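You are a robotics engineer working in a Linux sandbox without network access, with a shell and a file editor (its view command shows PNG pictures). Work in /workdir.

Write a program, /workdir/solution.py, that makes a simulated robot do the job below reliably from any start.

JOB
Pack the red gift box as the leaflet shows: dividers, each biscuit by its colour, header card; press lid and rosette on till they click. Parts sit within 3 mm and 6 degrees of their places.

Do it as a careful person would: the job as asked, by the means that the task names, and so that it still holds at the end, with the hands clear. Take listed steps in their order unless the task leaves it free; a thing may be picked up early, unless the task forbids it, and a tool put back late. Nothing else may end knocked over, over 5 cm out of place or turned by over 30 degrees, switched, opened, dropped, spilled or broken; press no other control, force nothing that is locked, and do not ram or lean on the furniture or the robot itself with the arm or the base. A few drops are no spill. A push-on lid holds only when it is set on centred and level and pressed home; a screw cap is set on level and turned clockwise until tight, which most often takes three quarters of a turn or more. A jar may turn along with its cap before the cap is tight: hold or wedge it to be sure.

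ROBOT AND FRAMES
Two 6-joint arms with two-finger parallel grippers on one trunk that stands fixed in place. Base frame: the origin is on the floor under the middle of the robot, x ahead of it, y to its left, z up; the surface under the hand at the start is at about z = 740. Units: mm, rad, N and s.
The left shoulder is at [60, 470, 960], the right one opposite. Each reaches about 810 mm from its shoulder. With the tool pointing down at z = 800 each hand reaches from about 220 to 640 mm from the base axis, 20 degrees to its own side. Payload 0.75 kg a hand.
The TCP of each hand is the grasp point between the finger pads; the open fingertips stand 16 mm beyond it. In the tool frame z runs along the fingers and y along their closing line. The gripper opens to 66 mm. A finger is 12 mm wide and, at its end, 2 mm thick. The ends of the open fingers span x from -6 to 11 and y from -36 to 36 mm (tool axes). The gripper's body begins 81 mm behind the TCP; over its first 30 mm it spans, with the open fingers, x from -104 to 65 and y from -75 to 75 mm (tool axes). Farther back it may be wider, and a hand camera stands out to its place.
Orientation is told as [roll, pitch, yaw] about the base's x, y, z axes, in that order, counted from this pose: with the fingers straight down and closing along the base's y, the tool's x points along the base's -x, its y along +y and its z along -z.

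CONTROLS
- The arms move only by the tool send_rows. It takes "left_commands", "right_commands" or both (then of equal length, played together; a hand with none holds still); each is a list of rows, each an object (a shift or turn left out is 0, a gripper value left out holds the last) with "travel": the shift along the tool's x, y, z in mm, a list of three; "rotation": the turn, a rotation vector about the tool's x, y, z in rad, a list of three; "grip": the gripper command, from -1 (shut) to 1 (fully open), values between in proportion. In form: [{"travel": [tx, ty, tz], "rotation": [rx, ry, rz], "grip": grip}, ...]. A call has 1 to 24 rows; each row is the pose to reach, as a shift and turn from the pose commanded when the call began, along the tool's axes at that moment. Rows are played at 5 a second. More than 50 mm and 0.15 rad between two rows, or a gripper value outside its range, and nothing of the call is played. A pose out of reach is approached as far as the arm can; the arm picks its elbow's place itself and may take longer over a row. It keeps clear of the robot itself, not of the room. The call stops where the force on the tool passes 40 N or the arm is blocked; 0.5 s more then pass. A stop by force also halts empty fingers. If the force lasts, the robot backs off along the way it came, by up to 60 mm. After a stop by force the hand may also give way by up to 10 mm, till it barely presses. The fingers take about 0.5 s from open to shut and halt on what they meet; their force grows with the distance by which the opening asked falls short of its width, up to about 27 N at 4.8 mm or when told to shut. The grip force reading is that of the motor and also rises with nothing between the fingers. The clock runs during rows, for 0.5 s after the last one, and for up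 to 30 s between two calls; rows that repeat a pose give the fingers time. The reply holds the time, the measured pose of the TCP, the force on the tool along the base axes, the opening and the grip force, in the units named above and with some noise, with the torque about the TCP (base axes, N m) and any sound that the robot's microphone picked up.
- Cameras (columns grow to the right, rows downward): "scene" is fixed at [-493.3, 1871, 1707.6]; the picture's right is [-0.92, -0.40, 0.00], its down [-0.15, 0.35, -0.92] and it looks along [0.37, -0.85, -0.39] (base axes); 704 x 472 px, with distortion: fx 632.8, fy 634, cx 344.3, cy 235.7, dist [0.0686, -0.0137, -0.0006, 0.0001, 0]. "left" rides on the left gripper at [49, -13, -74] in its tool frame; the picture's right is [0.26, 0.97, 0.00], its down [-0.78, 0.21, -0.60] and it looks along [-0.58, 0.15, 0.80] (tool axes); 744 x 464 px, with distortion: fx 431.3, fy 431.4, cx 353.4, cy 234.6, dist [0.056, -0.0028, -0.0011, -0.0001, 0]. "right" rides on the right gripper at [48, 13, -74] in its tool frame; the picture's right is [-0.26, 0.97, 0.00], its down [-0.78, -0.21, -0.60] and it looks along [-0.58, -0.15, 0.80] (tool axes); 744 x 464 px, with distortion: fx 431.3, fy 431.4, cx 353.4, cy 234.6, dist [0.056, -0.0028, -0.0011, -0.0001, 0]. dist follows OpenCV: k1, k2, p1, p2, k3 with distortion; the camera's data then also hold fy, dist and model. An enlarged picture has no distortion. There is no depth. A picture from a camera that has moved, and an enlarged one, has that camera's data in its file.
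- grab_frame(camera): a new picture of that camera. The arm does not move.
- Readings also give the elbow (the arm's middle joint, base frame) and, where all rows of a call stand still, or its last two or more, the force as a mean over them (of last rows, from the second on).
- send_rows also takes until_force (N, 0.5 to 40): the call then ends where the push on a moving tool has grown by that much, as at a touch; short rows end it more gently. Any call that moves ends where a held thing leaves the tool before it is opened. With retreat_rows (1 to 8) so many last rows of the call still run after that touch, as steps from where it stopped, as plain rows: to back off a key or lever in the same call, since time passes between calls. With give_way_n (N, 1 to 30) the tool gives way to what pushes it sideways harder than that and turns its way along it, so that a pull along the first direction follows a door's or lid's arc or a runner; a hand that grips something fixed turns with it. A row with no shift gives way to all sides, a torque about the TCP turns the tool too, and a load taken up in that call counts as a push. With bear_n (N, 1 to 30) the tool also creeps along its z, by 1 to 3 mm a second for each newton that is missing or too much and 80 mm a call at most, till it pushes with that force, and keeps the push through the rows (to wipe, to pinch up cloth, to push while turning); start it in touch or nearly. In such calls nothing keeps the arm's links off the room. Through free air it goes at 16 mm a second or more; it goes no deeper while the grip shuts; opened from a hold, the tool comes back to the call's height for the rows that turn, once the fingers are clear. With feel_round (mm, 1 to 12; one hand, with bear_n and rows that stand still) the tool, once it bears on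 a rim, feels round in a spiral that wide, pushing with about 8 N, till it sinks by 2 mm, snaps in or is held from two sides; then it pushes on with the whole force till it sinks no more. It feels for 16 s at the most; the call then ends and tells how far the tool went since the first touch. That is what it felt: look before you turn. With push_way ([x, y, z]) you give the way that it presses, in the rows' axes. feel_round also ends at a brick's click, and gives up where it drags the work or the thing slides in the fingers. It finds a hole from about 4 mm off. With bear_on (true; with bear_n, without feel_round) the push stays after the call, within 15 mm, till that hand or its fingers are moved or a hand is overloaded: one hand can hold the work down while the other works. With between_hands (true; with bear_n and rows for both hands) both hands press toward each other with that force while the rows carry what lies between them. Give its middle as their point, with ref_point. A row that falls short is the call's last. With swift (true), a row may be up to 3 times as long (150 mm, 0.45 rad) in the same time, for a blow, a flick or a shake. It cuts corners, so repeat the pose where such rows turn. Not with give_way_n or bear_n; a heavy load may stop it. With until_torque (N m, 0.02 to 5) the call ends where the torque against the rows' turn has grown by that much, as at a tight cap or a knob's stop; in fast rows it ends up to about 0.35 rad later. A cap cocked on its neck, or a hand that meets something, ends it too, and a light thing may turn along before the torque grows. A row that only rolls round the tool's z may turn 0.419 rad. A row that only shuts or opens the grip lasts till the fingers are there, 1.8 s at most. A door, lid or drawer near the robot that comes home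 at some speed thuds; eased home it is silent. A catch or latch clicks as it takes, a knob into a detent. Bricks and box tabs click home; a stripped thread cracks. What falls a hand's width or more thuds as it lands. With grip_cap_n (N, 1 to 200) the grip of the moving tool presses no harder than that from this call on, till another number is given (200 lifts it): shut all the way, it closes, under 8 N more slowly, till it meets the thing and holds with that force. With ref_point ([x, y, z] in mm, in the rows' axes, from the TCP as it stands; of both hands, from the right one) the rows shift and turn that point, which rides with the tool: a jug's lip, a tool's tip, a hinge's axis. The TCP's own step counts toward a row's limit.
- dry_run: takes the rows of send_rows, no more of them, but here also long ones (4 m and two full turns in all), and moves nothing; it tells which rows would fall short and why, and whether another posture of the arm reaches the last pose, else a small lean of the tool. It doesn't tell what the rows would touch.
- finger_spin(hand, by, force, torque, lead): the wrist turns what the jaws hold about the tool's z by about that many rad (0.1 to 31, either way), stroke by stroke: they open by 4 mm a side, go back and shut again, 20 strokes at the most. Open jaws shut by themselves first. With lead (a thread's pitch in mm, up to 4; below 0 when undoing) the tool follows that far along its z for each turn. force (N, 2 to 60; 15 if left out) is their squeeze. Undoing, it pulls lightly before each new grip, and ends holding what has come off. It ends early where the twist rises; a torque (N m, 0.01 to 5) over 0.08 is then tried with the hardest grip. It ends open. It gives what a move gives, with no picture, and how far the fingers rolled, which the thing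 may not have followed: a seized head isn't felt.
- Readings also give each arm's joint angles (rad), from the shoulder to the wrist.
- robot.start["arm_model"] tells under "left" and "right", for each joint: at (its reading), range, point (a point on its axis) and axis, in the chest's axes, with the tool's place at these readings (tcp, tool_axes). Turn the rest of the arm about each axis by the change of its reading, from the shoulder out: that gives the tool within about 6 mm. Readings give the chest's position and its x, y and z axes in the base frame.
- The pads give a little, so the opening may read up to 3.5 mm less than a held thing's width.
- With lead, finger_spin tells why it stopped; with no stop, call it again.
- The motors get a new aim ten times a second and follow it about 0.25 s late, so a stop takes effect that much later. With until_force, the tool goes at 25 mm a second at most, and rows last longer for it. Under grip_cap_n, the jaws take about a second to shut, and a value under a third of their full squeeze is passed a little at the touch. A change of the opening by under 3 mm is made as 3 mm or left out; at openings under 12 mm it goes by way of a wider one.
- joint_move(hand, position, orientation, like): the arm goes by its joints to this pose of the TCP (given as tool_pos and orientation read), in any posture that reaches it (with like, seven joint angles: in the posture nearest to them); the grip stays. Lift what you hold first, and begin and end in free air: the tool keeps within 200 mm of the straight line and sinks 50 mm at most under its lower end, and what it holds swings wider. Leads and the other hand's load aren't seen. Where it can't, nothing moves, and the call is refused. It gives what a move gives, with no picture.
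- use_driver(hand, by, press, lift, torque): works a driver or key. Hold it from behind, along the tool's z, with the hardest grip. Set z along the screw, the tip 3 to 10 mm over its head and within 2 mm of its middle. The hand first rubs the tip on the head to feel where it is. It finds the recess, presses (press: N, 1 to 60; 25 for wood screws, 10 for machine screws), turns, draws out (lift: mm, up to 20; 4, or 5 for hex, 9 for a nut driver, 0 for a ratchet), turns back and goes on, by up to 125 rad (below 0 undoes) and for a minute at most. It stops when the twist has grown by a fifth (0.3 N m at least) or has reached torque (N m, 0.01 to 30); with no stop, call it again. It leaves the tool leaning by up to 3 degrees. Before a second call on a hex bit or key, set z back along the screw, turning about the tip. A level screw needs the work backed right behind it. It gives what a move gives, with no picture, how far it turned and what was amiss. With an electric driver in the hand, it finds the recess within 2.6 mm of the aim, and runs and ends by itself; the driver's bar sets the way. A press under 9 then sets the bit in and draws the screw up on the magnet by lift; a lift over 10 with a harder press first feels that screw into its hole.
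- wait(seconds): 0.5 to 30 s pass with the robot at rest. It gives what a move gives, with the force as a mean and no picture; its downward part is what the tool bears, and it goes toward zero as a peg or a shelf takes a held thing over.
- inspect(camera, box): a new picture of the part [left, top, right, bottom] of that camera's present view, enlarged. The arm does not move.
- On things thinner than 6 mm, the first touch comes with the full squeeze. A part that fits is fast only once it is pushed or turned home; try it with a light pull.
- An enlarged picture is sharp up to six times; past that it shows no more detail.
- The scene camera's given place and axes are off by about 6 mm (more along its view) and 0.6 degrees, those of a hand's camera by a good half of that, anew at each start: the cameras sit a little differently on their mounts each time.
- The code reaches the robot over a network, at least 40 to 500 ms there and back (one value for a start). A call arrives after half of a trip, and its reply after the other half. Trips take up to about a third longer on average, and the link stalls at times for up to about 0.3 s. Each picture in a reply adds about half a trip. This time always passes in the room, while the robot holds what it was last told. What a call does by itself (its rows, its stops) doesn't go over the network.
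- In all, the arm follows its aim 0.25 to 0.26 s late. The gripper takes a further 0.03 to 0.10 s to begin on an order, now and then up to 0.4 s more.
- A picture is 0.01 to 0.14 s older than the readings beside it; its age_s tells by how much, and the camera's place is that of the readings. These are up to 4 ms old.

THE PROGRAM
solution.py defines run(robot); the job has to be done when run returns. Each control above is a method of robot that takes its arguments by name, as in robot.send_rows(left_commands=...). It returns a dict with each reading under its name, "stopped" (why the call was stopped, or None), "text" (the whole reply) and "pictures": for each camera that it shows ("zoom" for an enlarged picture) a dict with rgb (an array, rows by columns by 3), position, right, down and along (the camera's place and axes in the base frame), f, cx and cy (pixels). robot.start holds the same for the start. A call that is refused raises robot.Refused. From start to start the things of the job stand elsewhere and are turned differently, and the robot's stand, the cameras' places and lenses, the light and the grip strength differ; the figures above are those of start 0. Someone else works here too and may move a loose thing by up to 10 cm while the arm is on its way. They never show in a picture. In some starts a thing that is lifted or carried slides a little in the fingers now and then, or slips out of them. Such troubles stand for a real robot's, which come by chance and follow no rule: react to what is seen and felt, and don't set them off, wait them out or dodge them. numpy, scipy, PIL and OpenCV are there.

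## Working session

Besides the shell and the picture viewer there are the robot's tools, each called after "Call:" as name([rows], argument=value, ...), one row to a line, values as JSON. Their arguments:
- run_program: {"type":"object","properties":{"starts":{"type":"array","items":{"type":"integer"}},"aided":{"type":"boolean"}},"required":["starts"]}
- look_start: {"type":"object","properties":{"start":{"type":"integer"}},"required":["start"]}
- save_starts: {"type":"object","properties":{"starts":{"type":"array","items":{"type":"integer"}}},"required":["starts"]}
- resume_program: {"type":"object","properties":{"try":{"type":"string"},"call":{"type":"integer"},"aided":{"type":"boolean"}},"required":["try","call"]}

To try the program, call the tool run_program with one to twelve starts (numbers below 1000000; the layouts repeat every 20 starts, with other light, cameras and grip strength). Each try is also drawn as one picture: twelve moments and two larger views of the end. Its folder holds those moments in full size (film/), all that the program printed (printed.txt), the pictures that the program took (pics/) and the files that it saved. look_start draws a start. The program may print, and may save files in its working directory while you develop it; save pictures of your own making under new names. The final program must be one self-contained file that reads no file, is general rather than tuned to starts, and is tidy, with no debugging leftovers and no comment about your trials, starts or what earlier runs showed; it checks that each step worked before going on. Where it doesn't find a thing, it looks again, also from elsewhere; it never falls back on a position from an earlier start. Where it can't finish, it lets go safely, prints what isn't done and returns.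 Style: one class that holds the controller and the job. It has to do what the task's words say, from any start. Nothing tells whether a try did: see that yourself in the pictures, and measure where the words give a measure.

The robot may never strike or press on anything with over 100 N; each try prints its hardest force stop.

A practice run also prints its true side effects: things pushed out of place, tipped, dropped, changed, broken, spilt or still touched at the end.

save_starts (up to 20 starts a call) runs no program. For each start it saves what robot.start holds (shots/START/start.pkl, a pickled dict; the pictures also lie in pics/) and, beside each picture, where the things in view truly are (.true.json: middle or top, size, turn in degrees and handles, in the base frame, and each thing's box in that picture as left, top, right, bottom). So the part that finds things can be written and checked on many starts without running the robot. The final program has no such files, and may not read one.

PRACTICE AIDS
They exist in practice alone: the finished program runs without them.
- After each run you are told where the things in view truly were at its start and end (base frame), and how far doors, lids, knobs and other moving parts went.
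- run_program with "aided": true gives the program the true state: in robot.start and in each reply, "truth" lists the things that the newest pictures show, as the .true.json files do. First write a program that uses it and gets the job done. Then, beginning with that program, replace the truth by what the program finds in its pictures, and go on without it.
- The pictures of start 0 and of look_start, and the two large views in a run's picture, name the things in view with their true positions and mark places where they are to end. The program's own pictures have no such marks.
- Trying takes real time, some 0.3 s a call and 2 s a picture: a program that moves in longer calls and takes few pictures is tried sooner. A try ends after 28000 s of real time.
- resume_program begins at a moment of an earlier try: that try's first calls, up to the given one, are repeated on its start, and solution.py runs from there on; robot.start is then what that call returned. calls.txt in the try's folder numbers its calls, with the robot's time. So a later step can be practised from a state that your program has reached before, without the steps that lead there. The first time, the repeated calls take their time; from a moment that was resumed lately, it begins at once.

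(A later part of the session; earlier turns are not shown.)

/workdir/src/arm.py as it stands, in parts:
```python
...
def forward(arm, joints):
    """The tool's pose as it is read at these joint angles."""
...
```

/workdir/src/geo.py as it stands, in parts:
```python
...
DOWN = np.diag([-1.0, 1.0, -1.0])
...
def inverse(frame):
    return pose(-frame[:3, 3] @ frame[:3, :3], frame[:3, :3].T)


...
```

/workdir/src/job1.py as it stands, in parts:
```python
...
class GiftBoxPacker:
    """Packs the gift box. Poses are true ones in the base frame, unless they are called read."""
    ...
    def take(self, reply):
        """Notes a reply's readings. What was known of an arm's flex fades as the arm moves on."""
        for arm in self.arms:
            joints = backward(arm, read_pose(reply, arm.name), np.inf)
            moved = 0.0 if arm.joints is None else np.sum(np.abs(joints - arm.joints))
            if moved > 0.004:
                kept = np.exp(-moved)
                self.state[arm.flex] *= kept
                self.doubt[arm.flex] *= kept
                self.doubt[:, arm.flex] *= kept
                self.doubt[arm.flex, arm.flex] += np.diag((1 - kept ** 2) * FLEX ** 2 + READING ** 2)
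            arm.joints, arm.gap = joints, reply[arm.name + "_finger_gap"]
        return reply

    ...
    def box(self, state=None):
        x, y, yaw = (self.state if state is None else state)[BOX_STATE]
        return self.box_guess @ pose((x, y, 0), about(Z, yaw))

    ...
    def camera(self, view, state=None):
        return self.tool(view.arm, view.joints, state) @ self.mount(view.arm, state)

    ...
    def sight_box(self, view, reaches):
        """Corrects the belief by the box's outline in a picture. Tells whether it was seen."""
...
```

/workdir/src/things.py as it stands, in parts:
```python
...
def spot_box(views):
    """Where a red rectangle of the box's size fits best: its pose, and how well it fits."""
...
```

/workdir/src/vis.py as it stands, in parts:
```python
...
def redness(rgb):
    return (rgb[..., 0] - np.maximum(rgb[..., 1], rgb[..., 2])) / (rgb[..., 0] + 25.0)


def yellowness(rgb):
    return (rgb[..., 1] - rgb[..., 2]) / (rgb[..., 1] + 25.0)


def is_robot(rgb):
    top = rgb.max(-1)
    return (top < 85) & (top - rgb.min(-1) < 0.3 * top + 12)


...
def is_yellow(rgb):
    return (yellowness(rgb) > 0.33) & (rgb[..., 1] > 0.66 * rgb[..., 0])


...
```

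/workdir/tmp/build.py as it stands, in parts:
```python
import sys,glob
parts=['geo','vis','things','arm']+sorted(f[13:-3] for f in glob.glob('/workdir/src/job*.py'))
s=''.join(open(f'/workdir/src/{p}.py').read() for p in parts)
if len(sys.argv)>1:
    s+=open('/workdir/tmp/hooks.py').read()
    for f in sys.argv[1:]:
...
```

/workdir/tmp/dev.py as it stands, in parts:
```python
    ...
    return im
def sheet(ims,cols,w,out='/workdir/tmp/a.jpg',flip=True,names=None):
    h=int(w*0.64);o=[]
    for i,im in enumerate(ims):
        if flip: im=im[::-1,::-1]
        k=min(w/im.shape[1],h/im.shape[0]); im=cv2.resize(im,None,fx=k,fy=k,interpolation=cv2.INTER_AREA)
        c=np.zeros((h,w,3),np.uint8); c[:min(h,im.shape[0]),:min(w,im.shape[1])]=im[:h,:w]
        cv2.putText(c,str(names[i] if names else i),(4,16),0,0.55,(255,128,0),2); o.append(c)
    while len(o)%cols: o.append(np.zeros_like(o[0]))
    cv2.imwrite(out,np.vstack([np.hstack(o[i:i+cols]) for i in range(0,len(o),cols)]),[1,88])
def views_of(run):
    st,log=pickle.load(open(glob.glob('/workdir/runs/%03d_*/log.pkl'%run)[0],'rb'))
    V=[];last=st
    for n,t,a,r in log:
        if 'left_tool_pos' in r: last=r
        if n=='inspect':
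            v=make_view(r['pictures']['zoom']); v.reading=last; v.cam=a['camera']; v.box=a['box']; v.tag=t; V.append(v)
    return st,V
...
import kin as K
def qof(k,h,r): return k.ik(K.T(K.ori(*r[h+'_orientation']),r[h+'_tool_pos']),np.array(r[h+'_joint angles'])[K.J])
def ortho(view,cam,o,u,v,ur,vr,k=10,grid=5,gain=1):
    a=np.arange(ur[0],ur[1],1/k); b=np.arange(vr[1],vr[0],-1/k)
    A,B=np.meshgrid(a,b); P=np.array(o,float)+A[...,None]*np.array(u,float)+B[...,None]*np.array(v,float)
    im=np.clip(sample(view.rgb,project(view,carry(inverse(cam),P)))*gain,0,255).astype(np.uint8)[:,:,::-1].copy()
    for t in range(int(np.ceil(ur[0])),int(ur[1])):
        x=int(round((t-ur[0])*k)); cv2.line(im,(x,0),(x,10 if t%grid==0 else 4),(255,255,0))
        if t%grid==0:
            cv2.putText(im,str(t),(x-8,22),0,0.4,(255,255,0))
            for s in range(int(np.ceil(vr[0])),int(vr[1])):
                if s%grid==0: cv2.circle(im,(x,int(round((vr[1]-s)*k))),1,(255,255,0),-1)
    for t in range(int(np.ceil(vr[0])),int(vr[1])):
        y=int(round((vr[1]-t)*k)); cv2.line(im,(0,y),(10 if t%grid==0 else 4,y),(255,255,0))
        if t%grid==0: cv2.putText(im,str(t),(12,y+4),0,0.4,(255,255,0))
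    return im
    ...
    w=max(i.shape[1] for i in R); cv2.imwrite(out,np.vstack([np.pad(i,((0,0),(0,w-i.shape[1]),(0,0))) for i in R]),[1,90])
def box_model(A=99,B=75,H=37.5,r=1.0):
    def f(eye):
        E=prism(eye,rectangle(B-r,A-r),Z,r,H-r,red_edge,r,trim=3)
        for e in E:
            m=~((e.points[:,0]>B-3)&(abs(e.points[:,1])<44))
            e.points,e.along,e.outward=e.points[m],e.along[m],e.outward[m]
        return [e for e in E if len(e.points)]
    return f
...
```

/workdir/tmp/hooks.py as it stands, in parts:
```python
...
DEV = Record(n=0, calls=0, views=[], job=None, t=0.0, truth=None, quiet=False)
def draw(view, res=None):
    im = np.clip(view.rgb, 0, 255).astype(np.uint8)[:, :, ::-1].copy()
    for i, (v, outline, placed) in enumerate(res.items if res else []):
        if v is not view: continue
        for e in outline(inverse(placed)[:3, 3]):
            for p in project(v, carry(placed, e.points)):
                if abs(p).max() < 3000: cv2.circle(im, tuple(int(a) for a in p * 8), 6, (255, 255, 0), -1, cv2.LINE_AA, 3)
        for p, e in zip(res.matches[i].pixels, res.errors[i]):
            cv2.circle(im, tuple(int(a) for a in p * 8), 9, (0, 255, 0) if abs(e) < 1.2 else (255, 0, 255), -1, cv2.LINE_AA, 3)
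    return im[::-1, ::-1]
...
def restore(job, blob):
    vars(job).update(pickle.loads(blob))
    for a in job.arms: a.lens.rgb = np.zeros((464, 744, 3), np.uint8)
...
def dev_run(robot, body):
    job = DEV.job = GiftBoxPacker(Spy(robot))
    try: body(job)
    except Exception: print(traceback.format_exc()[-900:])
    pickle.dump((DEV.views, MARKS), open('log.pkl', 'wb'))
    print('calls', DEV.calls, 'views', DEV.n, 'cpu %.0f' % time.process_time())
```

Call:
run_program(starts=[0,6,7,12,13,17], aided=true)

```text
start 0: the program ran to its end; ended at 123 s after 61 calls; force stops 0; side effects: none; picture: runs/009_start0/film.png
truly, at the start (base frame, mm): long divider middle [364.0, -300.0, 762.0], turned -90.0 degrees; long divider middle [396.0, -300.0, 762.0], turned -90.0 degrees; short divider middle [268.0, -300.0, 762.0], turned -90.0 degrees; short divider middle [300.0, -300.0, 762.0], turned -90.0 degrees; short divider middle [332.0, -300.0, 762.0], turned -90.0 degrees; iced biscuit middle [391.0, 292.0, 752.0], turned -143.0 degrees; iced biscuit middle [314.0, 166.0, 752.0], turned -48.0 degrees; iced biscuit middle [318.0, 232.0, 752.0], turned -31.0 degrees; iced biscuit middle [330.0, 367.0, 752.0], turned 30.0 degrees; iced biscuit middle [387.0, 227.0, 752.0], turned 22.0 degrees; iced biscuit middle [397.0, 358.0, 752.0], turned 159.0 degrees; iced biscuit middle [325.0, 298.0, 752.0], turned -50.0 degrees; iced biscuit middle [451.0, 221.0, 752.0], turned -97.0 degrees; iced biscuit middle [459.0, 285.0, 752.0], turned 123.0 degrees; iced biscuit middle [377.0, 158.0, 752.0], turned -117.0 degrees; iced biscuit middle [444.0, 152.0, 752.0], turned -125.0 degrees
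truly, at the end (base frame, mm): long divider middle [364.0, -300.0, 762.0], turned -90.0 degrees; long divider middle [396.0, -300.0, 762.0], turned -90.0 degrees; short divider middle [268.0, -300.0, 762.0], turned -90.0 degrees; short divider middle [300.0, -300.0, 762.0], turned -90.0 degrees; iced biscuit middle [391.0, 292.0, 752.0], turned -143.0 degrees; iced biscuit middle [314.0, 166.0, 752.0], turned -48.0 degrees; iced biscuit middle [318.0, 232.0, 752.0], turned -31.0 degrees; iced biscuit middle [330.0, 367.0, 752.0], turned 30.0 degrees; iced biscuit middle [387.0, 227.0, 752.0], turned 22.0 degrees; iced biscuit middle [397.0, 358.0, 752.0], turned 159.0 degrees; iced biscuit middle [325.0, 298.0, 752.0], turned -50.0 degrees; iced biscuit middle [451.0, 221.0, 752.0], turned -97.0 degrees; iced biscuit middle [459.0, 285.0, 752.0], turned 123.0 degrees; iced biscuit middle [377.0, 158.0, 752.0], turned -117.0 degrees; iced biscuit middle [444.0, 152.0, 752.0], turned -125.0 degrees; iced biscuit middle [465.0, 351.0, 752.0], turned -82.0 degrees
   fit calibrate_camera<prepare [0, 1] hits [104 102] of [104 103] strain 2.8
   fit calibrate_camera<prepare [2, 3] hits [ 72 101] of [ 72 103] strain 4.6
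   fit sight_box<find_box [4] hits [125] of [168] strain 0.6
   fit sight_box<calibrate_arm [5] hits [125] of [156] strain 0.9
   fit sight_box<calibrate_arm [6] hits [112] of [117] strain 5.7
   fit sight_box<calibrate_arm [7] hits [104] of [143] strain 4.4
   fit sight_box<calibrate_arm [8] hits [114] of [131] strain 3.2
   fit sight_box<calibrate_arm [9] hits [104] of [104] strain 2.4
   fit sight_box<calibrate_arm [10] hits [132] of [143] strain 1.4
   fit sight_box<calibrate_arm [11] hits [100] of [102] strain 9.3
   fit sight_box<calibrate_arm [12] hits [94] of [129] strain 4.2
   fit sight_box<calibrate_arm [13] hits [114] of [134] strain 3.2
   fit sight_box<calibrate_arm [14] hits [96] of [99] strain 2.3
== mark prepared call 37 t 76 view 15 cpu 4
box [447.07 -54.55 740.  ] 0.25539038670683945
left [ 0.11 -0.18  0.23 -0.22 -2.26  1.47] [-1.62  0.87 -1.4 ] [0.51 0.29 0.34 0.13 0.26 0.43] [0.94 0.98 1.1 ] [  1.68  21.84   6.69   3.05   0.91   4.63  -2.14 -18.14  -7.23  -2.38  -1.26  -3.63]
right [-0.18  0.04 -0.12  0.89 -1.08  1.65] [ 1.41 -1.43 -0.78] [0.52 0.23 0.28 0.11 0.23 0.36] [0.93 0.98 1.12] [  2.81  19.27   7.8    2.48   1.22   1.31  -2.4  -16.6   -6.76  -3.58  -3.1   -1.31]
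   fit sight_box<body [15] hits [138] of [198] strain 0.3
   fit sight_box<body [16] hits [66] of [83] strain 0.4
   fit sight_box<body [17] hits [0] of [0] strain 0.0
   fit sight_box<body [18] hits [0] of [0] strain 0.0
   fit sight_box<body [19] hits [25] of [26] strain 1.5
   fit sight_box<body [20] hits [0] of [0] strain 0.0
   fit sight_box<body [21] hits [120] of [167] strain 5.7
   fit sight_box<body [22] hits [91] of [119] strain 2.9
   fit sight_box<body [23] hits [0] of [0] strain 0.0
   fit sight_box<body [24] hits [0] of [0] strain 0.0
   fit sight_box<body [25] hits [12] of [23] strain 0.4
== mark surveyed call 61 t 123 view 26 cpu 6
calls 61 views 26 cpu 6

start 6: the program ran to its end; ended at 130 s after 62 calls; force stops 0; side effects: none; picture: runs/009_start6/film.png
truly, at the start (base frame, mm): long divider middle [464.0, -300.0, 762.0], turned -90.0 degrees; long divider middle [496.0, -300.0, 762.0], turned -90.0 degrees; short divider middle [368.0, -300.0, 762.0], turned -90.0 degrees; short divider middle [400.0, -300.0, 762.0], turned -90.0 degrees; short divider middle [432.0, -300.0, 762.0], turned -90.0 degrees; iced biscuit middle [472.0, 256.0, 752.0], turned -147.0 degrees; iced biscuit middle [386.0, 135.0, 752.0], turned -52.0 degrees; iced biscuit middle [394.0, 200.0, 752.0], turned -35.0 degrees; iced biscuit middle [416.0, 335.0, 752.0], turned 27.0 degrees; iced biscuit middle [463.0, 191.0, 752.0], turned 18.0 degrees; iced biscuit middle [481.0, 321.0, 752.0], turned 155.0 degrees; iced biscuit middle [406.0, 266.0, 752.0], turned -54.0 degrees; iced biscuit middle [526.0, 180.0, 752.0], turned -101.0 degrees; iced biscuit middle [538.0, 244.0, 752.0], turned 119.0 degrees; iced biscuit middle [448.0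, 123.0, 752.0], turned -121.0 degrees; iced biscuit middle [515.0, 112.0, 752.0], turned -129.0 degrees
truly, at the end (base frame, mm): long divider middle [464.0, -300.0, 762.0], turned -90.0 degrees; long divider middle [496.0, -300.0, 762.0], turned -90.0 degrees; short divider middle [368.0, -300.0, 762.0], turned -90.0 degrees; short divider middle [400.0, -300.0, 762.0], turned -90.0 degrees; short divider middle [432.0, -300.0, 762.0], turned -90.0 degrees; iced biscuit middle [472.0, 256.0, 752.0], turned -147.0 degrees; iced biscuit middle [386.0, 135.0, 752.0], turned -52.0 degrees; iced biscuit middle [394.0, 200.0, 752.0], turned -35.0 degrees; iced biscuit middle [416.0, 335.0, 752.0], turned 27.0 degrees; iced biscuit middle [463.0, 191.0, 752.0], turned 18.0 degrees; iced biscuit middle [481.0, 321.0, 752.0], turned 155.0 degrees; iced biscuit middle [406.0, 266.0, 752.0], turned -54.0 degrees; iced biscuit middle [526.0, 180.0, 752.0], turned -101.0 degrees; iced biscuit middle [538.0, 244.0, 752.0], turned 119.0 degrees; iced biscuit middle [448.0, 123.0, 752.0], turned -121.0 degrees; iced biscuit middle [515.0, 112.0, 752.0], turned -129.0 degrees
   fit calibrate_camera<prepare [0, 1] hits [ 72 103] of [ 72 104] strain 4.5
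   fit calibrate_camera<prepare [2, 3] hits [76 90] of [103 102] strain 7.4
   fit sight_box<find_box [4] hits [122] of [189] strain 1.3
   fit sight_box<calibrate_arm [5] hits [136] of [161] strain 7.7
   fit sight_box<calibrate_arm [6] hits [62] of [112] strain 5.0
   fit sight_box<calibrate_arm [7] hits [104] of [134] strain 1.4
   fit sight_box<calibrate_arm [8] hits [108] of [117] strain 5.2
   fit sight_box<calibrate_arm [9] hits [92] of [108] strain 4.9
   fit sight_box<calibrate_arm [10] hits [110] of [164] strain 3.2
   fit sight_box<calibrate_arm [11] hits [75] of [103] strain 16.6
   fit sight_box<calibrate_arm [12] hits [64] of [147] strain 13.5
   fit sight_box<calibrate_arm [13] hits [104] of [138] strain 21.6
   fit sight_box<calibrate_arm [14] hits [72] of [100] strain 7.8
   fit sight_box<calibrate_arm [15] hits [109] of [140] strain 11.5
== mark prepared call 38 t 80 view 16 cpu 5
box [542.24 -57.75 740.  ] -0.7476201908705279
left [ 0.76 -0.01 -0.28 -2.24  1.95 -0.86] [ 2.93 -2.12  1.85] [0.51 0.28 0.37 0.15 0.27 0.39] [0.9  0.98 1.15] [  4.    19.16   3.49   1.26   1.98   2.56  -2.97 -16.77  -4.55  -2.42  -0.89  -0.51]
right [-0.29  0.02  0.01 -1.3   0.51  0.29] [-3.16  3.42 -1.8 ] [0.51 0.28 0.33 0.11 0.24 0.38] [0.92 0.97 1.13] [  2.86  19.99   6.47   3.63   3.51   1.43  -4.12 -17.54  -7.2   -2.73  -3.7   -4.33]
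   fit sight_box<body [16] hits [120] of [138] strain 12.8
   fit sight_box<body [17] hits [111] of [137] strain 1.4
   fit sight_box<body [18] hits [0] of [0] strain 0.0
   fit sight_box<body [19] hits [0] of [0] strain 0.0
   fit sight_box<body [20] hits [49] of [65] strain 3.5
   fit sight_box<body [21] hits [17] of [32] strain 3.3
   fit sight_box<body [22] hits [114] of [131] strain 4.4
   fit sight_box<body [23] hits [120] of [148] strain 7.4
   fit sight_box<body [24] hits [0] of [0] strain 0.0
   fit sight_box<body [25] hits [0] of [0] strain 0.0
   fit sight_box<body [26] hits [22] of [33] strain 2.6
== mark surveyed call 62 t 130 view 27 cpu 6
calls 62 views 27 cpu 6

start 7: the program ran to its end; ended at 114 s after 60 calls; force stops 0; side effects: none; picture: runs/009_start7/film.png
truly, at the start (base frame, mm): long divider middle [414.0, -250.0, 762.0], turned -90.0 degrees; long divider middle [446.0, -250.0, 762.0], turned -90.0 degrees; short divider middle [318.0, -250.0, 762.0], turned -90.0 degrees; short divider middle [350.0, -250.0, 762.0], turned -90.0 degrees; short divider middle [382.0, -250.0, 762.0], turned -90.0 degrees; iced biscuit middle [501.0, 345.0, 752.0], turned -136.0 degrees; iced biscuit middle [440.0, 210.0, 752.0], turned -41.0 degrees; iced biscuit middle [436.0, 276.0, 752.0], turned -24.0 degrees; iced biscuit middle [431.0, 412.0, 752.0], turned 38.0 degrees; iced biscuit middle [506.0, 280.0, 752.0], turned 29.0 degrees; iced biscuit middle [498.0, 411.0, 752.0], turned 166.0 degrees; iced biscuit middle [435.0, 342.0, 752.0], turned -43.0 degrees; iced biscuit middle [569.0, 281.0, 752.0], turned -89.0 degrees; iced biscuit middle [569.0, 346.0, 752.0], turned 130.0 degrees; iced biscuit middle [504.0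, 210.0, 752.0], turned -110.0 degrees; iced biscuit middle [572.0, 213.0, 752.0], turned -118.0 degrees
truly, at the end (base frame, mm): long divider middle [414.0, -250.0, 762.0], turned -90.0 degrees; long divider middle [446.0, -250.0, 762.0], turned -90.0 degrees; short divider middle [318.0, -250.0, 762.0], turned -90.0 degrees; short divider middle [350.0, -250.0, 762.0], turned -90.0 degrees; short divider middle [382.0, -250.0, 762.0], turned -90.0 degrees; iced biscuit middle [501.0, 345.0, 752.0], turned -136.0 degrees; iced biscuit middle [440.0, 210.0, 752.0], turned -41.0 degrees; iced biscuit middle [436.0, 276.0, 752.0], turned -24.0 degrees; iced biscuit middle [431.0, 412.0, 752.0], turned 38.0 degrees; iced biscuit middle [506.0, 280.0, 752.0], turned 29.0 degrees; iced biscuit middle [498.0, 411.0, 752.0], turned 166.0 degrees; iced biscuit middle [435.0, 342.0, 752.0], turned -43.0 degrees; iced biscuit middle [569.0, 281.0, 752.0], turned -89.0 degrees; iced biscuit middle [569.0, 346.0, 752.0], turned 130.0 degrees; iced biscuit middle [504.0, 210.0, 752.0], turned -110.0 degrees; iced biscuit middle [572.0, 213.0, 752.0], turned -118.0 degrees
   fit calibrate_camera<prepare [0, 1] hits [104 101] of [104 103] strain 9.6
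   fit calibrate_camera<prepare [2, 3] hits [70 94] of [ 71 102] strain 1.9
   fit sight_box<find_box [4] hits [120] of [181] strain 3.3
   fit sight_box<calibrate_arm [5] hits [130] of [148] strain 4.4
   fit sight_box<calibrate_arm [6] hits [77] of [102] strain 5.8
   fit sight_box<calibrate_arm [7] hits [105] of [129] strain 2.2
   fit sight_box<calibrate_arm [8] hits [92] of [115] strain 2.0
   fit sight_box<calibrate_arm [9] hits [73] of [99] strain 6.3
   fit sight_box<calibrate_arm [10] hits [121] of [125] strain 1.3
   fit sight_box<calibrate_arm [11] hits [105] of [108] strain 7.1
   fit sight_box<calibrate_arm [12] hits [92] of [93] strain 3.0
   fit sight_box<calibrate_arm [13] hits [87] of [115] strain 3.3
   fit sight_box<calibrate_arm [14] hits [92] of [95] strain 3.6
== mark prepared call 36 t 70 view 15 cpu 5
box [493.9    0.28 740.  ] 0.7007086067156962
left [ 0.67  0.26 -0.53  0.39  2.41  1.53] [ 2.37  0.07 -1.55] [0.5  0.28 0.32 0.11 0.25 0.37] [0.98 0.99 1.03] [  3.92  19.37   8.     2.68   0.07   3.48  -2.62 -18.92  -3.01  -4.32  -3.81  -1.76]
right [-0.35  0.01 -0.24  2.99 -2.02  0.75] [-1.74 -2.15 -0.65] [0.5  0.28 0.32 0.11 0.24 0.37] [0.98 0.98 1.04] [  2.01  20.13   4.76   2.95   3.26   1.89  -3.37 -15.77  -6.22  -1.8   -2.87  -4.35]
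   fit sight_box<body [15] hits [129] of [194] strain 1.1
   fit sight_box<body [16] hits [56] of [74] strain 0.2
   fit sight_box<body [17] hits [0] of [0] strain 0.0
   fit sight_box<body [18] hits [0] of [0] strain 0.0
   fit sight_box<body [19] hits [11] of [18] strain 1.3
   fit sight_box<body [20] hits [0] of [0] strain 0.0
   fit sight_box<body [21] hits [95] of [142] strain 0.7
   fit sight_box<body [22] hits [85] of [188] strain 1.8
   fit sight_box<body [23] hits [0] of [0] strain 0.0
   fit sight_box<body [24] hits [0] of [0] strain 0.0
   fit sight_box<body [25] hits [45] of [88] strain 7.4
== mark surveyed call 60 t 114 view 26 cpu 6
calls 60 views 26 cpu 6

start 12: the program ran to its end; ended at 119 s after 63 calls; force stops 0; side effects: none; picture: runs/009_start12/film.png
truly, at the start (base frame, mm): long divider middle [414.0, -400.0, 762.0], turned -90.0 degrees; long divider middle [446.0, -400.0, 762.0], turned -90.0 degrees; short divider middle [318.0, -400.0, 762.0], turned -90.0 degrees; short divider middle [350.0, -400.0, 762.0], turned -90.0 degrees; short divider middle [382.0, -400.0, 762.0], turned -90.0 degrees; iced biscuit middle [479.0, 212.0, 752.0], turned -153.0 degrees; iced biscuit middle [380.0, 102.0, 752.0], turned -58.0 degrees; iced biscuit middle [396.0, 166.0, 752.0], turned -41.0 degrees; iced biscuit middle [433.0, 297.0, 752.0], turned 20.0 degrees; iced biscuit middle [463.0, 149.0, 752.0], turned 12.0 degrees; iced biscuit middle [496.0, 276.0, 752.0], turned 149.0 degrees; iced biscuit middle [415.0, 229.0, 752.0], turned -60.0 degrees; iced biscuit middle [525.0, 131.0, 752.0], turned -107.0 degrees; iced biscuit middle [544.0, 192.0, 752.0], turned 112.0 degrees; iced biscuit middle [441.0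, 82.0, 752.0], turned -128.0 degrees; iced biscuit middle [506.0, 64.0, 752.0], turned -136.0 degrees
truly, at the end (base frame, mm): long divider middle [414.0, -400.0, 762.0], turned -90.0 degrees; long divider middle [446.0, -400.0, 762.0], turned -90.0 degrees; short divider middle [318.0, -400.0, 762.0], turned -90.0 degrees; short divider middle [350.0, -400.0, 762.0], turned -90.0 degrees; short divider middle [382.0, -400.0, 762.0], turned -90.0 degrees; iced biscuit middle [479.0, 212.0, 752.0], turned -153.0 degrees; iced biscuit middle [380.0, 102.0, 752.0], turned -58.0 degrees; iced biscuit middle [396.0, 166.0, 752.0], turned -41.0 degrees; iced biscuit middle [433.0, 297.0, 752.0], turned 20.0 degrees; iced biscuit middle [463.0, 149.0, 752.0], turned 12.0 degrees; iced biscuit middle [496.0, 276.0, 752.0], turned 149.0 degrees; iced biscuit middle [415.0, 229.0, 752.0], turned -60.0 degrees; iced biscuit middle [525.0, 131.0, 752.0], turned -107.0 degrees; iced biscuit middle [544.0, 192.0, 752.0], turned 112.0 degrees; iced biscuit middle [441.0, 82.0, 752.0], turned -128.0 degrees; iced biscuit middle [506.0, 64.0, 752.0], turned -136.0 degrees
   fit calibrate_camera<prepare [0, 1] hits [ 70 102] of [ 70 102] strain 3.0
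   fit calibrate_camera<prepare [2, 3] hits [ 67 101] of [ 72 104] strain 5.2
   fit sight_box<find_box [4] hits [116] of [178] strain 1.9
   fit sight_box<calibrate_arm [5] hits [112] of [165] strain 0.7
   fit sight_box<calibrate_arm [6] hits [104] of [112] strain 2.3
   fit sight_box<calibrate_arm [7] hits [104] of [137] strain 1.3
   fit sight_box<calibrate_arm [8] hits [123] of [123] strain 1.2
   fit sight_box<calibrate_arm [9] hits [100] of [104] strain 1.4
   fit sight_box<calibrate_arm [10] hits [91] of [147] strain 4.5
   fit sight_box<calibrate_arm [11] hits [74] of [119] strain 28.4
   fit sight_box<calibrate_arm [12] hits [136] of [180] strain 18.5
   fit sight_box<calibrate_arm [13] hits [98] of [137] strain 6.6
   fit sight_box<calibrate_arm [14] hits [97] of [113] strain 5.9
== mark prepared call 39 t 74 view 15 cpu 4
box [ 500.44 -157.55  740.  ] -1.4451183011332436
left [ 0.74  0.02 -0.    0.15  0.04  4.84] [-0.95 -8.22  3.35] [0.49 0.3  0.39 0.14 0.26 0.37] [0.93 0.97 1.11] [  3.29  20.5    5.79   2.42   3.03   4.45  -3.15 -17.28  -6.65  -3.99  -3.95  -2.69]
right [-0.7   0.11  0.03 -2.3  -0.33  0.89] [-0.63  9.5  -0.17] [0.52 0.24 0.31 0.11 0.23 0.36] [0.97 0.97 1.07] [  2.87  17.52   7.19   1.6    2.58   2.6   -3.15 -16.76  -6.14  -3.8   -2.9   -2.44]
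   fit sight_box<body [15] hits [145] of [176] strain 0.6
   fit sight_box<body [16] hits [128] of [181] strain 1.2
   fit sight_box<body [17] hits [0] of [0] strain 0.0
   fit sight_box<body [18] hits [21] of [27] strain 1.5
   fit sight_box<body [19] hits [102] of [123] strain 3.5
   fit sight_box<body [20] hits [14] of [26] strain 0.7
   fit sight_box<body [21] hits [37] of [158] strain 2.3
   fit sight_box<body [22] hits [32] of [60] strain 3.7
   fit sight_box<body [23] hits [0] of [0] strain 0.0
   fit sight_box<body [24] hits [0] of [0] strain 0.0
   fit sight_box<body [25] hits [0] of [0] strain 0.0
== mark surveyed call 63 t 119 view 26 cpu 6
calls 63 views 26 cpu 6

start 13: the program ran to its end; ended at 111 s after 62 calls; force stops 0; side effects: none; picture: runs/009_start13/film.png
truly, at the start (base frame, mm): long divider middle [364.0, -200.0, 762.0], turned -90.0 degrees; long divider middle [396.0, -200.0, 762.0], turned -90.0 degrees; short divider middle [268.0, -200.0, 762.0], turned -90.0 degrees; short divider middle [300.0, -200.0, 762.0], turned -90.0 degrees; short divider middle [332.0, -200.0, 762.0], turned -90.0 degrees; iced biscuit middle [404.0, 415.0, 752.0], turned -140.0 degrees; iced biscuit middle [333.0, 285.0, 752.0], turned -45.0 degrees; iced biscuit middle [333.0, 351.0, 752.0], turned -28.0 degrees; iced biscuit middle [339.0, 487.0, 752.0], turned 33.0 degrees; iced biscuit middle [403.0, 350.0, 752.0], turned 25.0 degrees; iced biscuit middle [406.0, 481.0, 752.0], turned 162.0 degrees; iced biscuit middle [337.0, 417.0, 752.0], turned -47.0 degrees; iced biscuit middle [467.0, 347.0, 752.0], turned -94.0 degrees; iced biscuit middle [471.0, 411.0, 752.0], turned 126.0 degrees; iced biscuit middle [396.0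, 280.0, 752.0], turned -114.0 degrees; iced biscuit middle [464.0, 278.0, 752.0], turned -122.0 degrees
truly, at the end (base frame, mm): long divider middle [364.0, -200.0, 762.0], turned -90.0 degrees; long divider middle [396.0, -200.0, 762.0], turned -90.0 degrees; short divider middle [268.0, -200.0, 762.0], turned -90.0 degrees; short divider middle [300.0, -200.0, 762.0], turned -90.0 degrees; short divider middle [332.0, -200.0, 762.0], turned -90.0 degrees; iced biscuit middle [404.0, 415.0, 752.0], turned -140.0 degrees; iced biscuit middle [333.0, 285.0, 752.0], turned -45.0 degrees; iced biscuit middle [333.0, 351.0, 752.0], turned -28.0 degrees; iced biscuit middle [339.0, 487.0, 752.0], turned 33.0 degrees; iced biscuit middle [403.0, 350.0, 752.0], turned 25.0 degrees; iced biscuit middle [406.0, 481.0, 752.0], turned 162.0 degrees; iced biscuit middle [337.0, 417.0, 752.0], turned -47.0 degrees; iced biscuit middle [467.0, 347.0, 752.0], turned -94.0 degrees; iced biscuit middle [471.0, 411.0, 752.0], turned 126.0 degrees; iced biscuit middle [396.0, 280.0, 752.0], turned -114.0 degrees; iced biscuit middle [464.0, 278.0, 752.0], turned -122.0 degrees
   fit calibrate_camera<prepare [0, 1] hits [104 103] of [104 103] strain 5.2
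   fit calibrate_camera<prepare [2, 3] hits [98 95] of [100  95] strain 6.6
   fit sight_box<find_box [4] hits [108] of [153] strain 0.2
   fit sight_box<calibrate_arm [5] hits [119] of [119] strain 2.3
   fit sight_box<calibrate_arm [6] hits [92] of [114] strain 9.4
   fit sight_box<calibrate_arm [7] hits [112] of [117] strain 1.2
   fit sight_box<calibrate_arm [8] hits [100] of [127] strain 1.3
   fit sight_box<calibrate_arm [9] hits [95] of [98] strain 2.2
   fit sight_box<calibrate_arm [10] hits [109] of [130] strain 1.3
   fit sight_box<calibrate_arm [11] hits [109] of [118] strain 11.2
   fit sight_box<calibrate_arm [12] hits [94] of [123] strain 3.9
   fit sight_box<calibrate_arm [13] hits [90] of [123] strain 9.1
   fit sight_box<calibrate_arm [14] hits [102] of [103] strain 11.5
== mark prepared call 38 t 69 view 15 cpu 5
box [444.41  44.86 740.  ] 0.23740702554605683
left [-0.07  0.16 -0.47 -0.26 -1.13  0.58] [-3.17  0.62  0.16] [0.5  0.24 0.28 0.12 0.23 0.37] [0.98 0.98 1.05] [  3.01  19.2    8.9    0.29   1.36   7.27  -2.98 -19.48  -4.36  -1.58  -4.91  -2.97]
right [ 0.16  0.05  0.05 -0.69 -0.41  2.73] [ 2.21 -0.1  -0.05] [0.5  0.28 0.32 0.11 0.23 0.36] [0.96 0.99 1.06] [  2.96  21.64   8.41   4.61   4.5    2.83  -4.44 -16.82  -8.7   -2.16  -4.11  -4.09]
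   fit sight_box<body [15] hits [78] of [185] strain 2.0
   fit sight_box<body [16] hits [45] of [50] strain 1.4
   fit sight_box<body [17] hits [0] of [0] strain 0.0
   fit sight_box<body [18] hits [0] of [0] strain 0.0
   fit sight_box<body [19] hits [0] of [0] strain 0.0
   fit sight_box<body [20] hits [0] of [0] strain 0.0
   fit sight_box<body [21] hits [120] of [187] strain 2.1
   fit sight_box<body [22] hits [78] of [174] strain 3.3
   fit sight_box<body [23] hits [1] of [1] strain 1.1
   fit sight_box<body [24] hits [0] of [0] strain 0.0
   fit sight_box<body [25] hits [18] of [62] strain 3.9
== mark surveyed call 62 t 111 view 26 cpu 6
calls 62 views 26 cpu 6

start 17: the program ran to its end; ended at 111 s after 63 calls; force stops 0; side effects: none; picture: runs/009_start17/film.png
truly, at the start (base frame, mm): long divider middle [364.0, -400.0, 762.0], turned -90.0 degrees; long divider middle [396.0, -400.0, 762.0], turned -90.0 degrees; short divider middle [268.0, -400.0, 762.0], turned -90.0 degrees; short divider middle [300.0, -400.0, 762.0], turned -90.0 degrees; short divider middle [332.0, -400.0, 762.0], turned -90.0 degrees; iced biscuit middle [411.0, 185.0, 752.0], turned -139.0 degrees; iced biscuit middle [343.0, 53.0, 752.0], turned -44.0 degrees; iced biscuit middle [342.0, 119.0, 752.0], turned -27.0 degrees; iced biscuit middle [345.0, 255.0, 752.0], turned 35.0 degrees; iced biscuit middle [412.0, 120.0, 752.0], turned 26.0 degrees; iced biscuit middle [412.0, 251.0, 752.0], turned 163.0 degrees; iced biscuit middle [344.0, 185.0, 752.0], turned -46.0 degrees; iced biscuit middle [476.0, 118.0, 752.0], turned -92.0 degrees; iced biscuit middle [479.0, 182.0, 752.0], turned 127.0 degrees; iced biscuit middle [407.0, 50.0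, 752.0], turned -113.0 degrees; iced biscuit middle [475.0, 49.0, 752.0], turned -121.0 degrees
truly, at the end (base frame, mm): long divider middle [364.0, -400.0, 762.0], turned -90.0 degrees; long divider middle [396.0, -400.0, 762.0], turned -90.0 degrees; short divider middle [268.0, -400.0, 762.0], turned -90.0 degrees; short divider middle [300.0, -400.0, 762.0], turned -90.0 degrees; short divider middle [332.0, -400.0, 762.0], turned -90.0 degrees; iced biscuit middle [411.0, 185.0, 752.0], turned -139.0 degrees; iced biscuit middle [343.0, 53.0, 752.0], turned -44.0 degrees; iced biscuit middle [342.0, 119.0, 752.0], turned -27.0 degrees; iced biscuit middle [345.0, 255.0, 752.0], turned 35.0 degrees; iced biscuit middle [412.0, 120.0, 752.0], turned 26.0 degrees; iced biscuit middle [412.0, 251.0, 752.0], turned 163.0 degrees; iced biscuit middle [344.0, 185.0, 752.0], turned -46.0 degrees; iced biscuit middle [476.0, 118.0, 752.0], turned -92.0 degrees; iced biscuit middle [479.0, 182.0, 752.0], turned 127.0 degrees; iced biscuit middle [407.0, 50.0, 752.0], turned -113.0 degrees; iced biscuit middle [475.0, 49.0, 752.0], turned -121.0 degrees
   fit calibrate_camera<prepare [0, 1] hits [ 70 104] of [ 67 101] strain 3.6
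   fit calibrate_camera<prepare [2, 3] hits [103 101] of [103 104] strain 1.9
   fit sight_box<find_box [4] hits [121] of [185] strain 2.2
   fit sight_box<calibrate_arm [5] hits [138] of [156] strain 6.6
   fit sight_box<calibrate_arm [6] hits [109] of [111] strain 4.7
   fit sight_box<calibrate_arm [7] hits [129] of [136] strain 2.5
   fit sight_box<calibrate_arm [8] hits [105] of [111] strain 12.1
   fit sight_box<calibrate_arm [9] hits [99] of [100] strain 2.5
   fit sight_box<calibrate_arm [10] hits [100] of [117] strain 14.7
   fit sight_box<calibrate_arm [11] hits [70] of [128] strain 13.7
   fit sight_box<calibrate_arm [12] hits [86] of [127] strain 12.6
   fit sight_box<calibrate_arm [13] hits [88] of [135] strain 6.2
   fit sight_box<calibrate_arm [14] hits [87] of [92] strain 16.0
== mark prepared call 39 t 69 view 15 cpu 4
box [ 446.74 -152.56  740.  ] -0.30166414884912907
left [-0.62  0.12 -0.18  4.44  0.26  2.52] [-5.1  -5.88  2.1 ] [0.49 0.3  0.4  0.14 0.28 0.38] [1.02 0.97 1.01] [  2.98  19.41   3.96   4.51   2.69   2.43  -3.3  -18.08  -5.57  -3.64  -2.17  -3.9 ]
right [ 0.06 -0.14  0.13 -1.69  0.91  2.02] [ 4.41  7.16 -2.36] [0.52 0.25 0.31 0.11 0.23 0.36] [0.97 0.99 1.05] [  2.53  16.96   8.23   3.38   2.21   2.19  -2.17 -16.06  -6.43  -2.65  -4.1   -2.78]
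   fit sight_box<body [15] hits [110] of [177] strain 3.4
   fit sight_box<body [16] hits [96] of [157] strain 4.1
   fit sight_box<body [17] hits [1] of [4] strain 2.3
   fit sight_box<body [18] hits [4] of [13] strain 0.1
   fit sight_box<body [19] hits [38] of [47] strain 1.0
   fit sight_box<body [20] hits [0] of [0] strain 0.0
   fit sight_box<body [21] hits [45] of [188] strain 1.2
   fit sight_box<body [22] hits [32] of [57] strain 2.4
   fit sight_box<body [23] hits [0] of [0] strain 0.0
   fit sight_box<body [24] hits [0] of [0] strain 0.0
   fit sight_box<body [25] hits [0] of [1] strain 0.0
== mark surveyed call 63 t 111 view 26 cpu 6
calls 63 views 26 cpu 6
```

```bash
cd /workdir && python - <<'E'
s=open('tmp/hooks.py').read()
s=s.replace("def draw(view","""_print = print
def print(*a, **k):
    if DEV.job is None: return _print(*a, **k)
    with open('dev.txt', 'a') as f: _print(*a, **k, file=f)
def draw(view""",1)
s=s.replace("    except Exception: print(traceback.format_exc()[-900:])","    except Exception as e: print(traceback.format_exc()[-1500:]); _print('EXC', repr(e)[:150])")
open('tmp/hooks.py','w').write(s)
E
cat > tmp/mg.py <<'E'
import sys,cv2,numpy as np,os
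# mg.py cols width rundir n1 n2 ... (fit overlay if there is one; prefix v for the plain view)
cols,w,run=int(sys.argv[1]),int(sys.argv[2]),sys.argv[3]; o=[]
for a in sys.argv[4:]:
    plain=a[0]=='v'; a=a.lstrip('v'); r=[int(x) for x in a.split('-')]
    for n in range(r[0],r[-1]+1):
        f='runs/%s/fit_%03d.jpg'%(run,n)
        if os.path.exists(f) and not plain: im=cv2.imread(f)
        else:
            im=cv2.imread('runs/%s/view_%03d.png'%(run,n))
            if im is None: continue
            im=im[::-1,::-1]
        im=cv2.resize(im,(w,int(w*.62)),interpolation=cv2.INTER_AREA); cv2.putText(im,str(n),(4,16),0,0.55,(255,128,0),2); o.append(im)
while len(o)%cols: o.append(o[0]*0)
cv2.imwrite('tmp/a.jpg',np.vstack([np.hstack(o[i:i+cols]) for i in range(0,len(o),cols)]),[1,88])
E
python tmp/mg.py 4 490 009_start12 10-25
```

```text
(no output)
```

View /workdir/tmp/a.jpg

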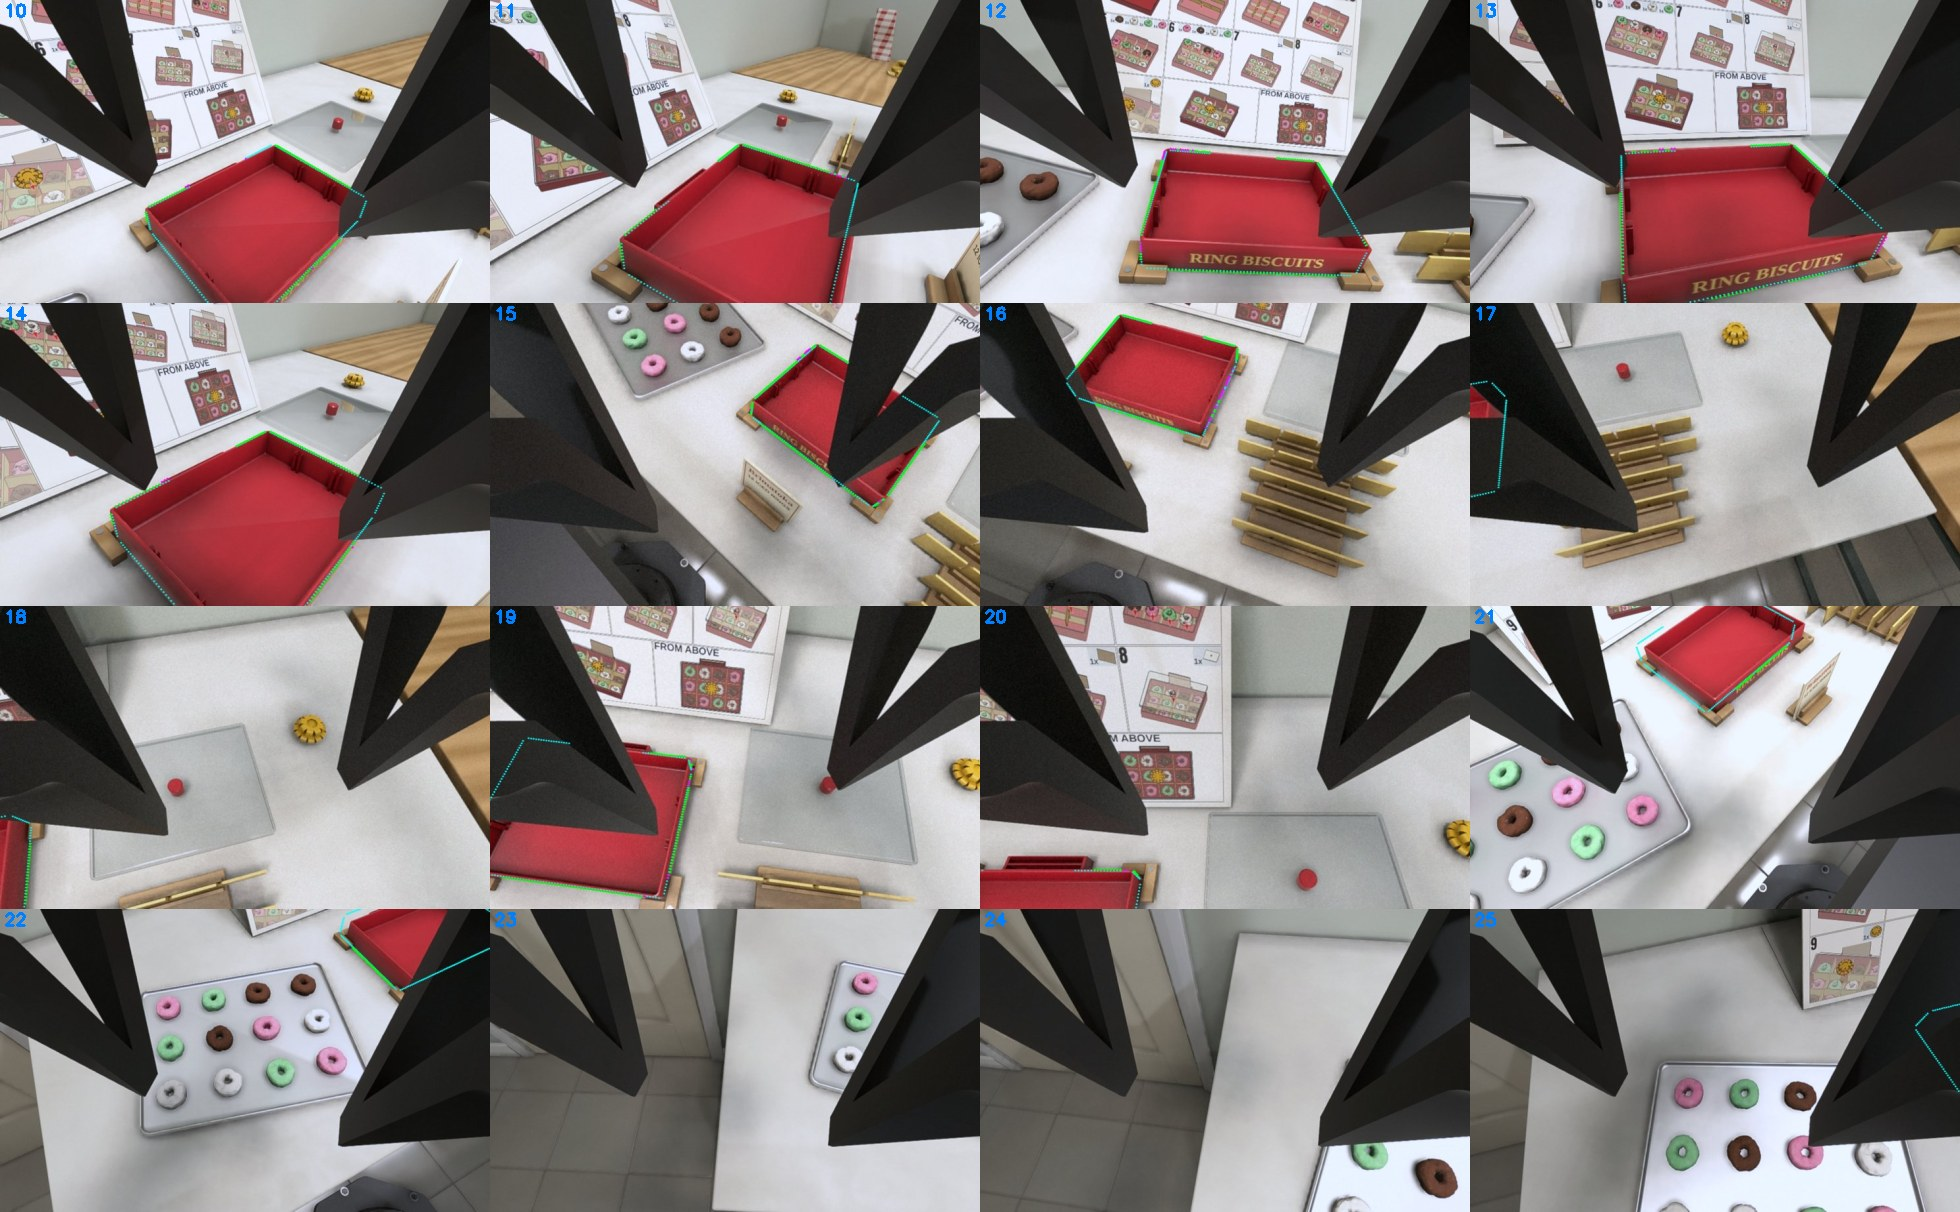

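```bash
cd /workdir && python - <<'E'
s=open('src/vis.py').read()
s=s.replace('''    return (redness(inside) > 0.25) & (yellowness(inside) < 0.15) & (redness(inside) > redness(outside) + 0.2) \\
        & (outside[..., 1] > inside[..., 1] + 15) & ~is_robot(outside) & ~is_yellow(outside)''','''    return (redness(inside) > 0.25) & (yellowness(inside) < 0.15) & (redness(inside) > redness(outside) + 0.15) \\
        & (outside[..., 1] > inside[..., 1] + 15) & ~is_robot(outside) & (yellowness(outside) < 0.14)''')
open('src/vis.py','w').write(s)
E
cat > tmp/off.py <<'E'
# offline helpers: load a dev run
import subprocess,glob,json
_p=['geo','vis','things','arm']+sorted(f[13:-3] for f in glob.glob('/workdir/src/job*.py'))
exec(compile(''.join(open(f'/workdir/src/{p}.py').read() for p in _p)+open('/workdir/tmp/hooks.py').read(),'lib','exec'))
_d=open('/workdir/tmp/dev.py').read()
exec(_d[_d.index('def sheet'):_d.index('def views_of')]); exec(_d[_d.index('def ortho'):_d.index('def box_model')])
def load(run):
    V,M=pickle.load(open(f'/workdir/runs/{run}/log.pkl','rb')); return V,M
def job_at(blob):
    job=GiftBoxPacker.__new__(GiftBoxPacker); restore(job,blob); job.album=[]; return job
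def get_view(run,d,job):
    rgb=cv2.imread(f'/workdir/runs/{run}/view_%03d.png'%d['n'])[:,:,::-1].astype(np.float32)*np.float32(d['balance'])
    v=Record(rgb=rgb,focal=d['focal'],centre=d['centre'],arm=getattr(job,d['arm']),joints=d['joints'],gap=d['gap'],n=d['n'],camera=d['camera'])
    return v
def move_to(job,v):
    r={}
    for a in job.arms:
        T=forward(a,v.joints if a is v.arm else a.joints); r[a.name+'_tool_pos']=T[:3,3]; r[a.name+'_orientation']=Rotation.from_matrix(T[:3,:3]@DOWN).as_euler('xyz'); r[a.name+'_finger_gap']=v.gap if a is v.arm else a.gap
    job.take(r); v.camera=job.camera(v)
E
cat > tmp/t.py <<'E'
exec(open('tmp/off.py').read())
DEV.quiet=True
_f=fit
def fit(*a,**k):
    global R; R=_f(*a,**k); return R
for s in (0,6,7,12,13,17):
    run=f'009_start{s}'; V,M=load(run); job=job_at(V[4]['state']); o=[]; ims=[]; seen={'left':0,'right':0}
    for d in V[4:]:
        v=get_view(run,d,job); move_to(job,v)
        if d['n']==4: job.box_guess=spot_box([v])[0]
        p0=inverse(job.camera(v))@job.box()
        ok=job.sight_box(v,(25,16,10,6,3,1.5,1) if seen[d['arm']]<3 else (12,8,4,2,1)); seen[d['arm']]+=ok
        if R.expected[0]>60:
            o.append('%d:%d/%d s%.0f d%.1f'%(d['n'],R.hits[0],R.expected[0],R.strain,np.linalg.norm((R.items[0][2]-p0)[:3,3]))); ims.append(draw(v,R))
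    print(s,' '.join(o))
    for a in job.arms: print('   ',a.name,job.state[a.offsets]*57.3,job.state[a.shift],job.state[a.mounting][3:]*57.3)
    if s==12: sheet(ims[6:],3,650,flip=False)
E
python tmp/t.py
```

```text
0 4:117/185 s2 d3.8 5:139/158 s8 d3.7 6:76/116 s17 d5.6 7:115/141 s37 d5.8 8:75/154 s33 d7.9 9:71/103 s8 d2.8 10:129/142 s1 d16.2 11:83/111 s12 d2.4 12:85/128 s10 d2.6 13:108/133 s3 d1.7 14:76/102 s2 d1.0 15:138/202 s6 d2.5 16:62/83 s15 d5.8 21:109/166 s7 d3.9 22:86/119 s2 d1.9
    left [ 0.76 -0.07  0.16 -0.27 -2.4   1.5 ] [-0.6  -3.78 -0.46] [-0.4   0.38 -0.09]
    right [-0.43  0.06  0.28 -0.13 -1.49  1.73] [-0.35  3.41  2.51] [-0.01 -0.59  0.15]
6 4:111/191 s5 d2.2 5:135/163 s15 d4.9 6:57/115 s40 d7.5 7:75/141 s5 d1.9 8:45/184 s30 d7.2 9:70/113 s8 d3.1 10:121/164 s4 d2.1 11:63/107 s21 d6.0 12:68/152 s16 d2.7 13:101/139 s53 d12.2 14:71/100 s6 d1.6 15:106/139 s10 d2.4 16:111/139 s30 d10.7 17:110/137 s30 d6.8 20:44/67 s17 d5.9 22:107/130 s7 d3.4 23:120/147 s8 d2.8
    left [ 0.84 -0.21 -0.33 -2.19  2.04 -1.36] [ 5.52 -4.29 -0.79] [0.21 0.6  0.24]
    right [-0.02 -0.32  0.06 -2.36  0.38  0.72] [-6.17  5.77 -2.11] [ 0.57 -0.61  0.23]
7 4:115/185 s2 d5.4 5:133/149 s5 d3.2 6:85/104 s23 d5.6 7:83/138 s18 d4.8 8:66/129 s45 d8.6 9:76/104 s26 d5.0 10:119/126 s2 d15.4 11:87/109 s3 d1.7 12:82/100 s2 d1.7 13:82/115 s3 d2.3 14:78/111 s4 d0.8 15:108/196 s12 d7.5 16:55/74 s12 d5.5 21:92/142 s3 d2.4 22:78/188 s1 d1.4 25:43/82 s11 d4.1
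    left [ 0.98  0.25 -0.42  0.3   2.29  1.64] [ 3.94 -2.28 -0.56] [-0.06  0.12 -0.52]
    right [-0.01 -0.27  0.09  2.02 -2.15  1.34] [-3.65  0.31 -1.36] [-0.21 -0.41 -0.17]
12 4:114/185 s7 d4.7 5:102/170 s8 d2.9 6:89/109 s19 d6.8 7:95/139 s31 d5.4 8:70/130 s51 d10.7 9:72/105 s8 d2.5 10:72/150 s4 d10.2 11:52/118 s16 d7.9 12:112/181 s33 d8.1 13:105/134 s17 d3.0 14:78/112 s4 d2.3 15:136/176 s33 d8.1 16:116/181 s31 d7.6 19:84/127 s12 d4.2 21:91/158 s9 d2.6 22:48/68 s4 d3.7
    left [ 0.31  0.05 -0.71  0.32  0.68  2.98] [-0.31 -6.57 -1.3 ] [ 0.13  0.19 -0.08]
    right [ 0.41 -0.36 -0.24 -3.3   0.45  1.06] [-1.07  7.86 -4.61] [ 0.27 -0.21  0.07]
13 4:110/161 s3 d4.1 5:81/144 s8 d3.1 6:78/119 s30 d6.5 7:79/182 s11 d4.2 8:81/140 s23 d7.6 9:79/104 s7 d1.7 10:107/131 s3 d15.6 11:96/118 s13 d4.6 12:101/128 s5 d1.8 13:89/123 s9 d1.8 14:77/103 s6 d1.6 15:69/185 s7 d3.1 21:98/187 s11 d3.8 22:73/174 s5 d1.4
    left [ 0.65  0.06 -0.43 -0.17 -1.    0.42] [-1.45 -7.76 -0.46] [-0.28 -0.15 -0.19]
    right [-0.29 -0.47  0.7  -1.74 -0.17  2.25] [-0.26  8.51  2.24] [ 0.22 -0.75 -0.16]
17 4:111/186 s6 d1.8 5:127/160 s18 d5.6 6:68/114 s21 d6.2 7:108/137 s33 d6.1 8:71/115 s38 d8.5 9:72/99 s12 d3.3 10:97/120 s6 d13.9 11:78/129 s16 d4.6 12:102/153 s53 d8.9 13:94/137 s11 d3.5 14:88/93 s21 d4.1 15:111/175 s20 d5.6 16:95/159 s23 d6.5 21:73/188 s2 d1.7
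    left [-0.44 -0.18 -0.57  4.3   0.7   1.66] [-3.5  -6.38 -2.93] [ 0.01 -0.1  -0.2 ]
    right [ 0.15 -0.28 -0.21 -2.34  1.23  1.74] [ 2.48  7.81 -4.49] [-0.18 -0.32  0.01]
```

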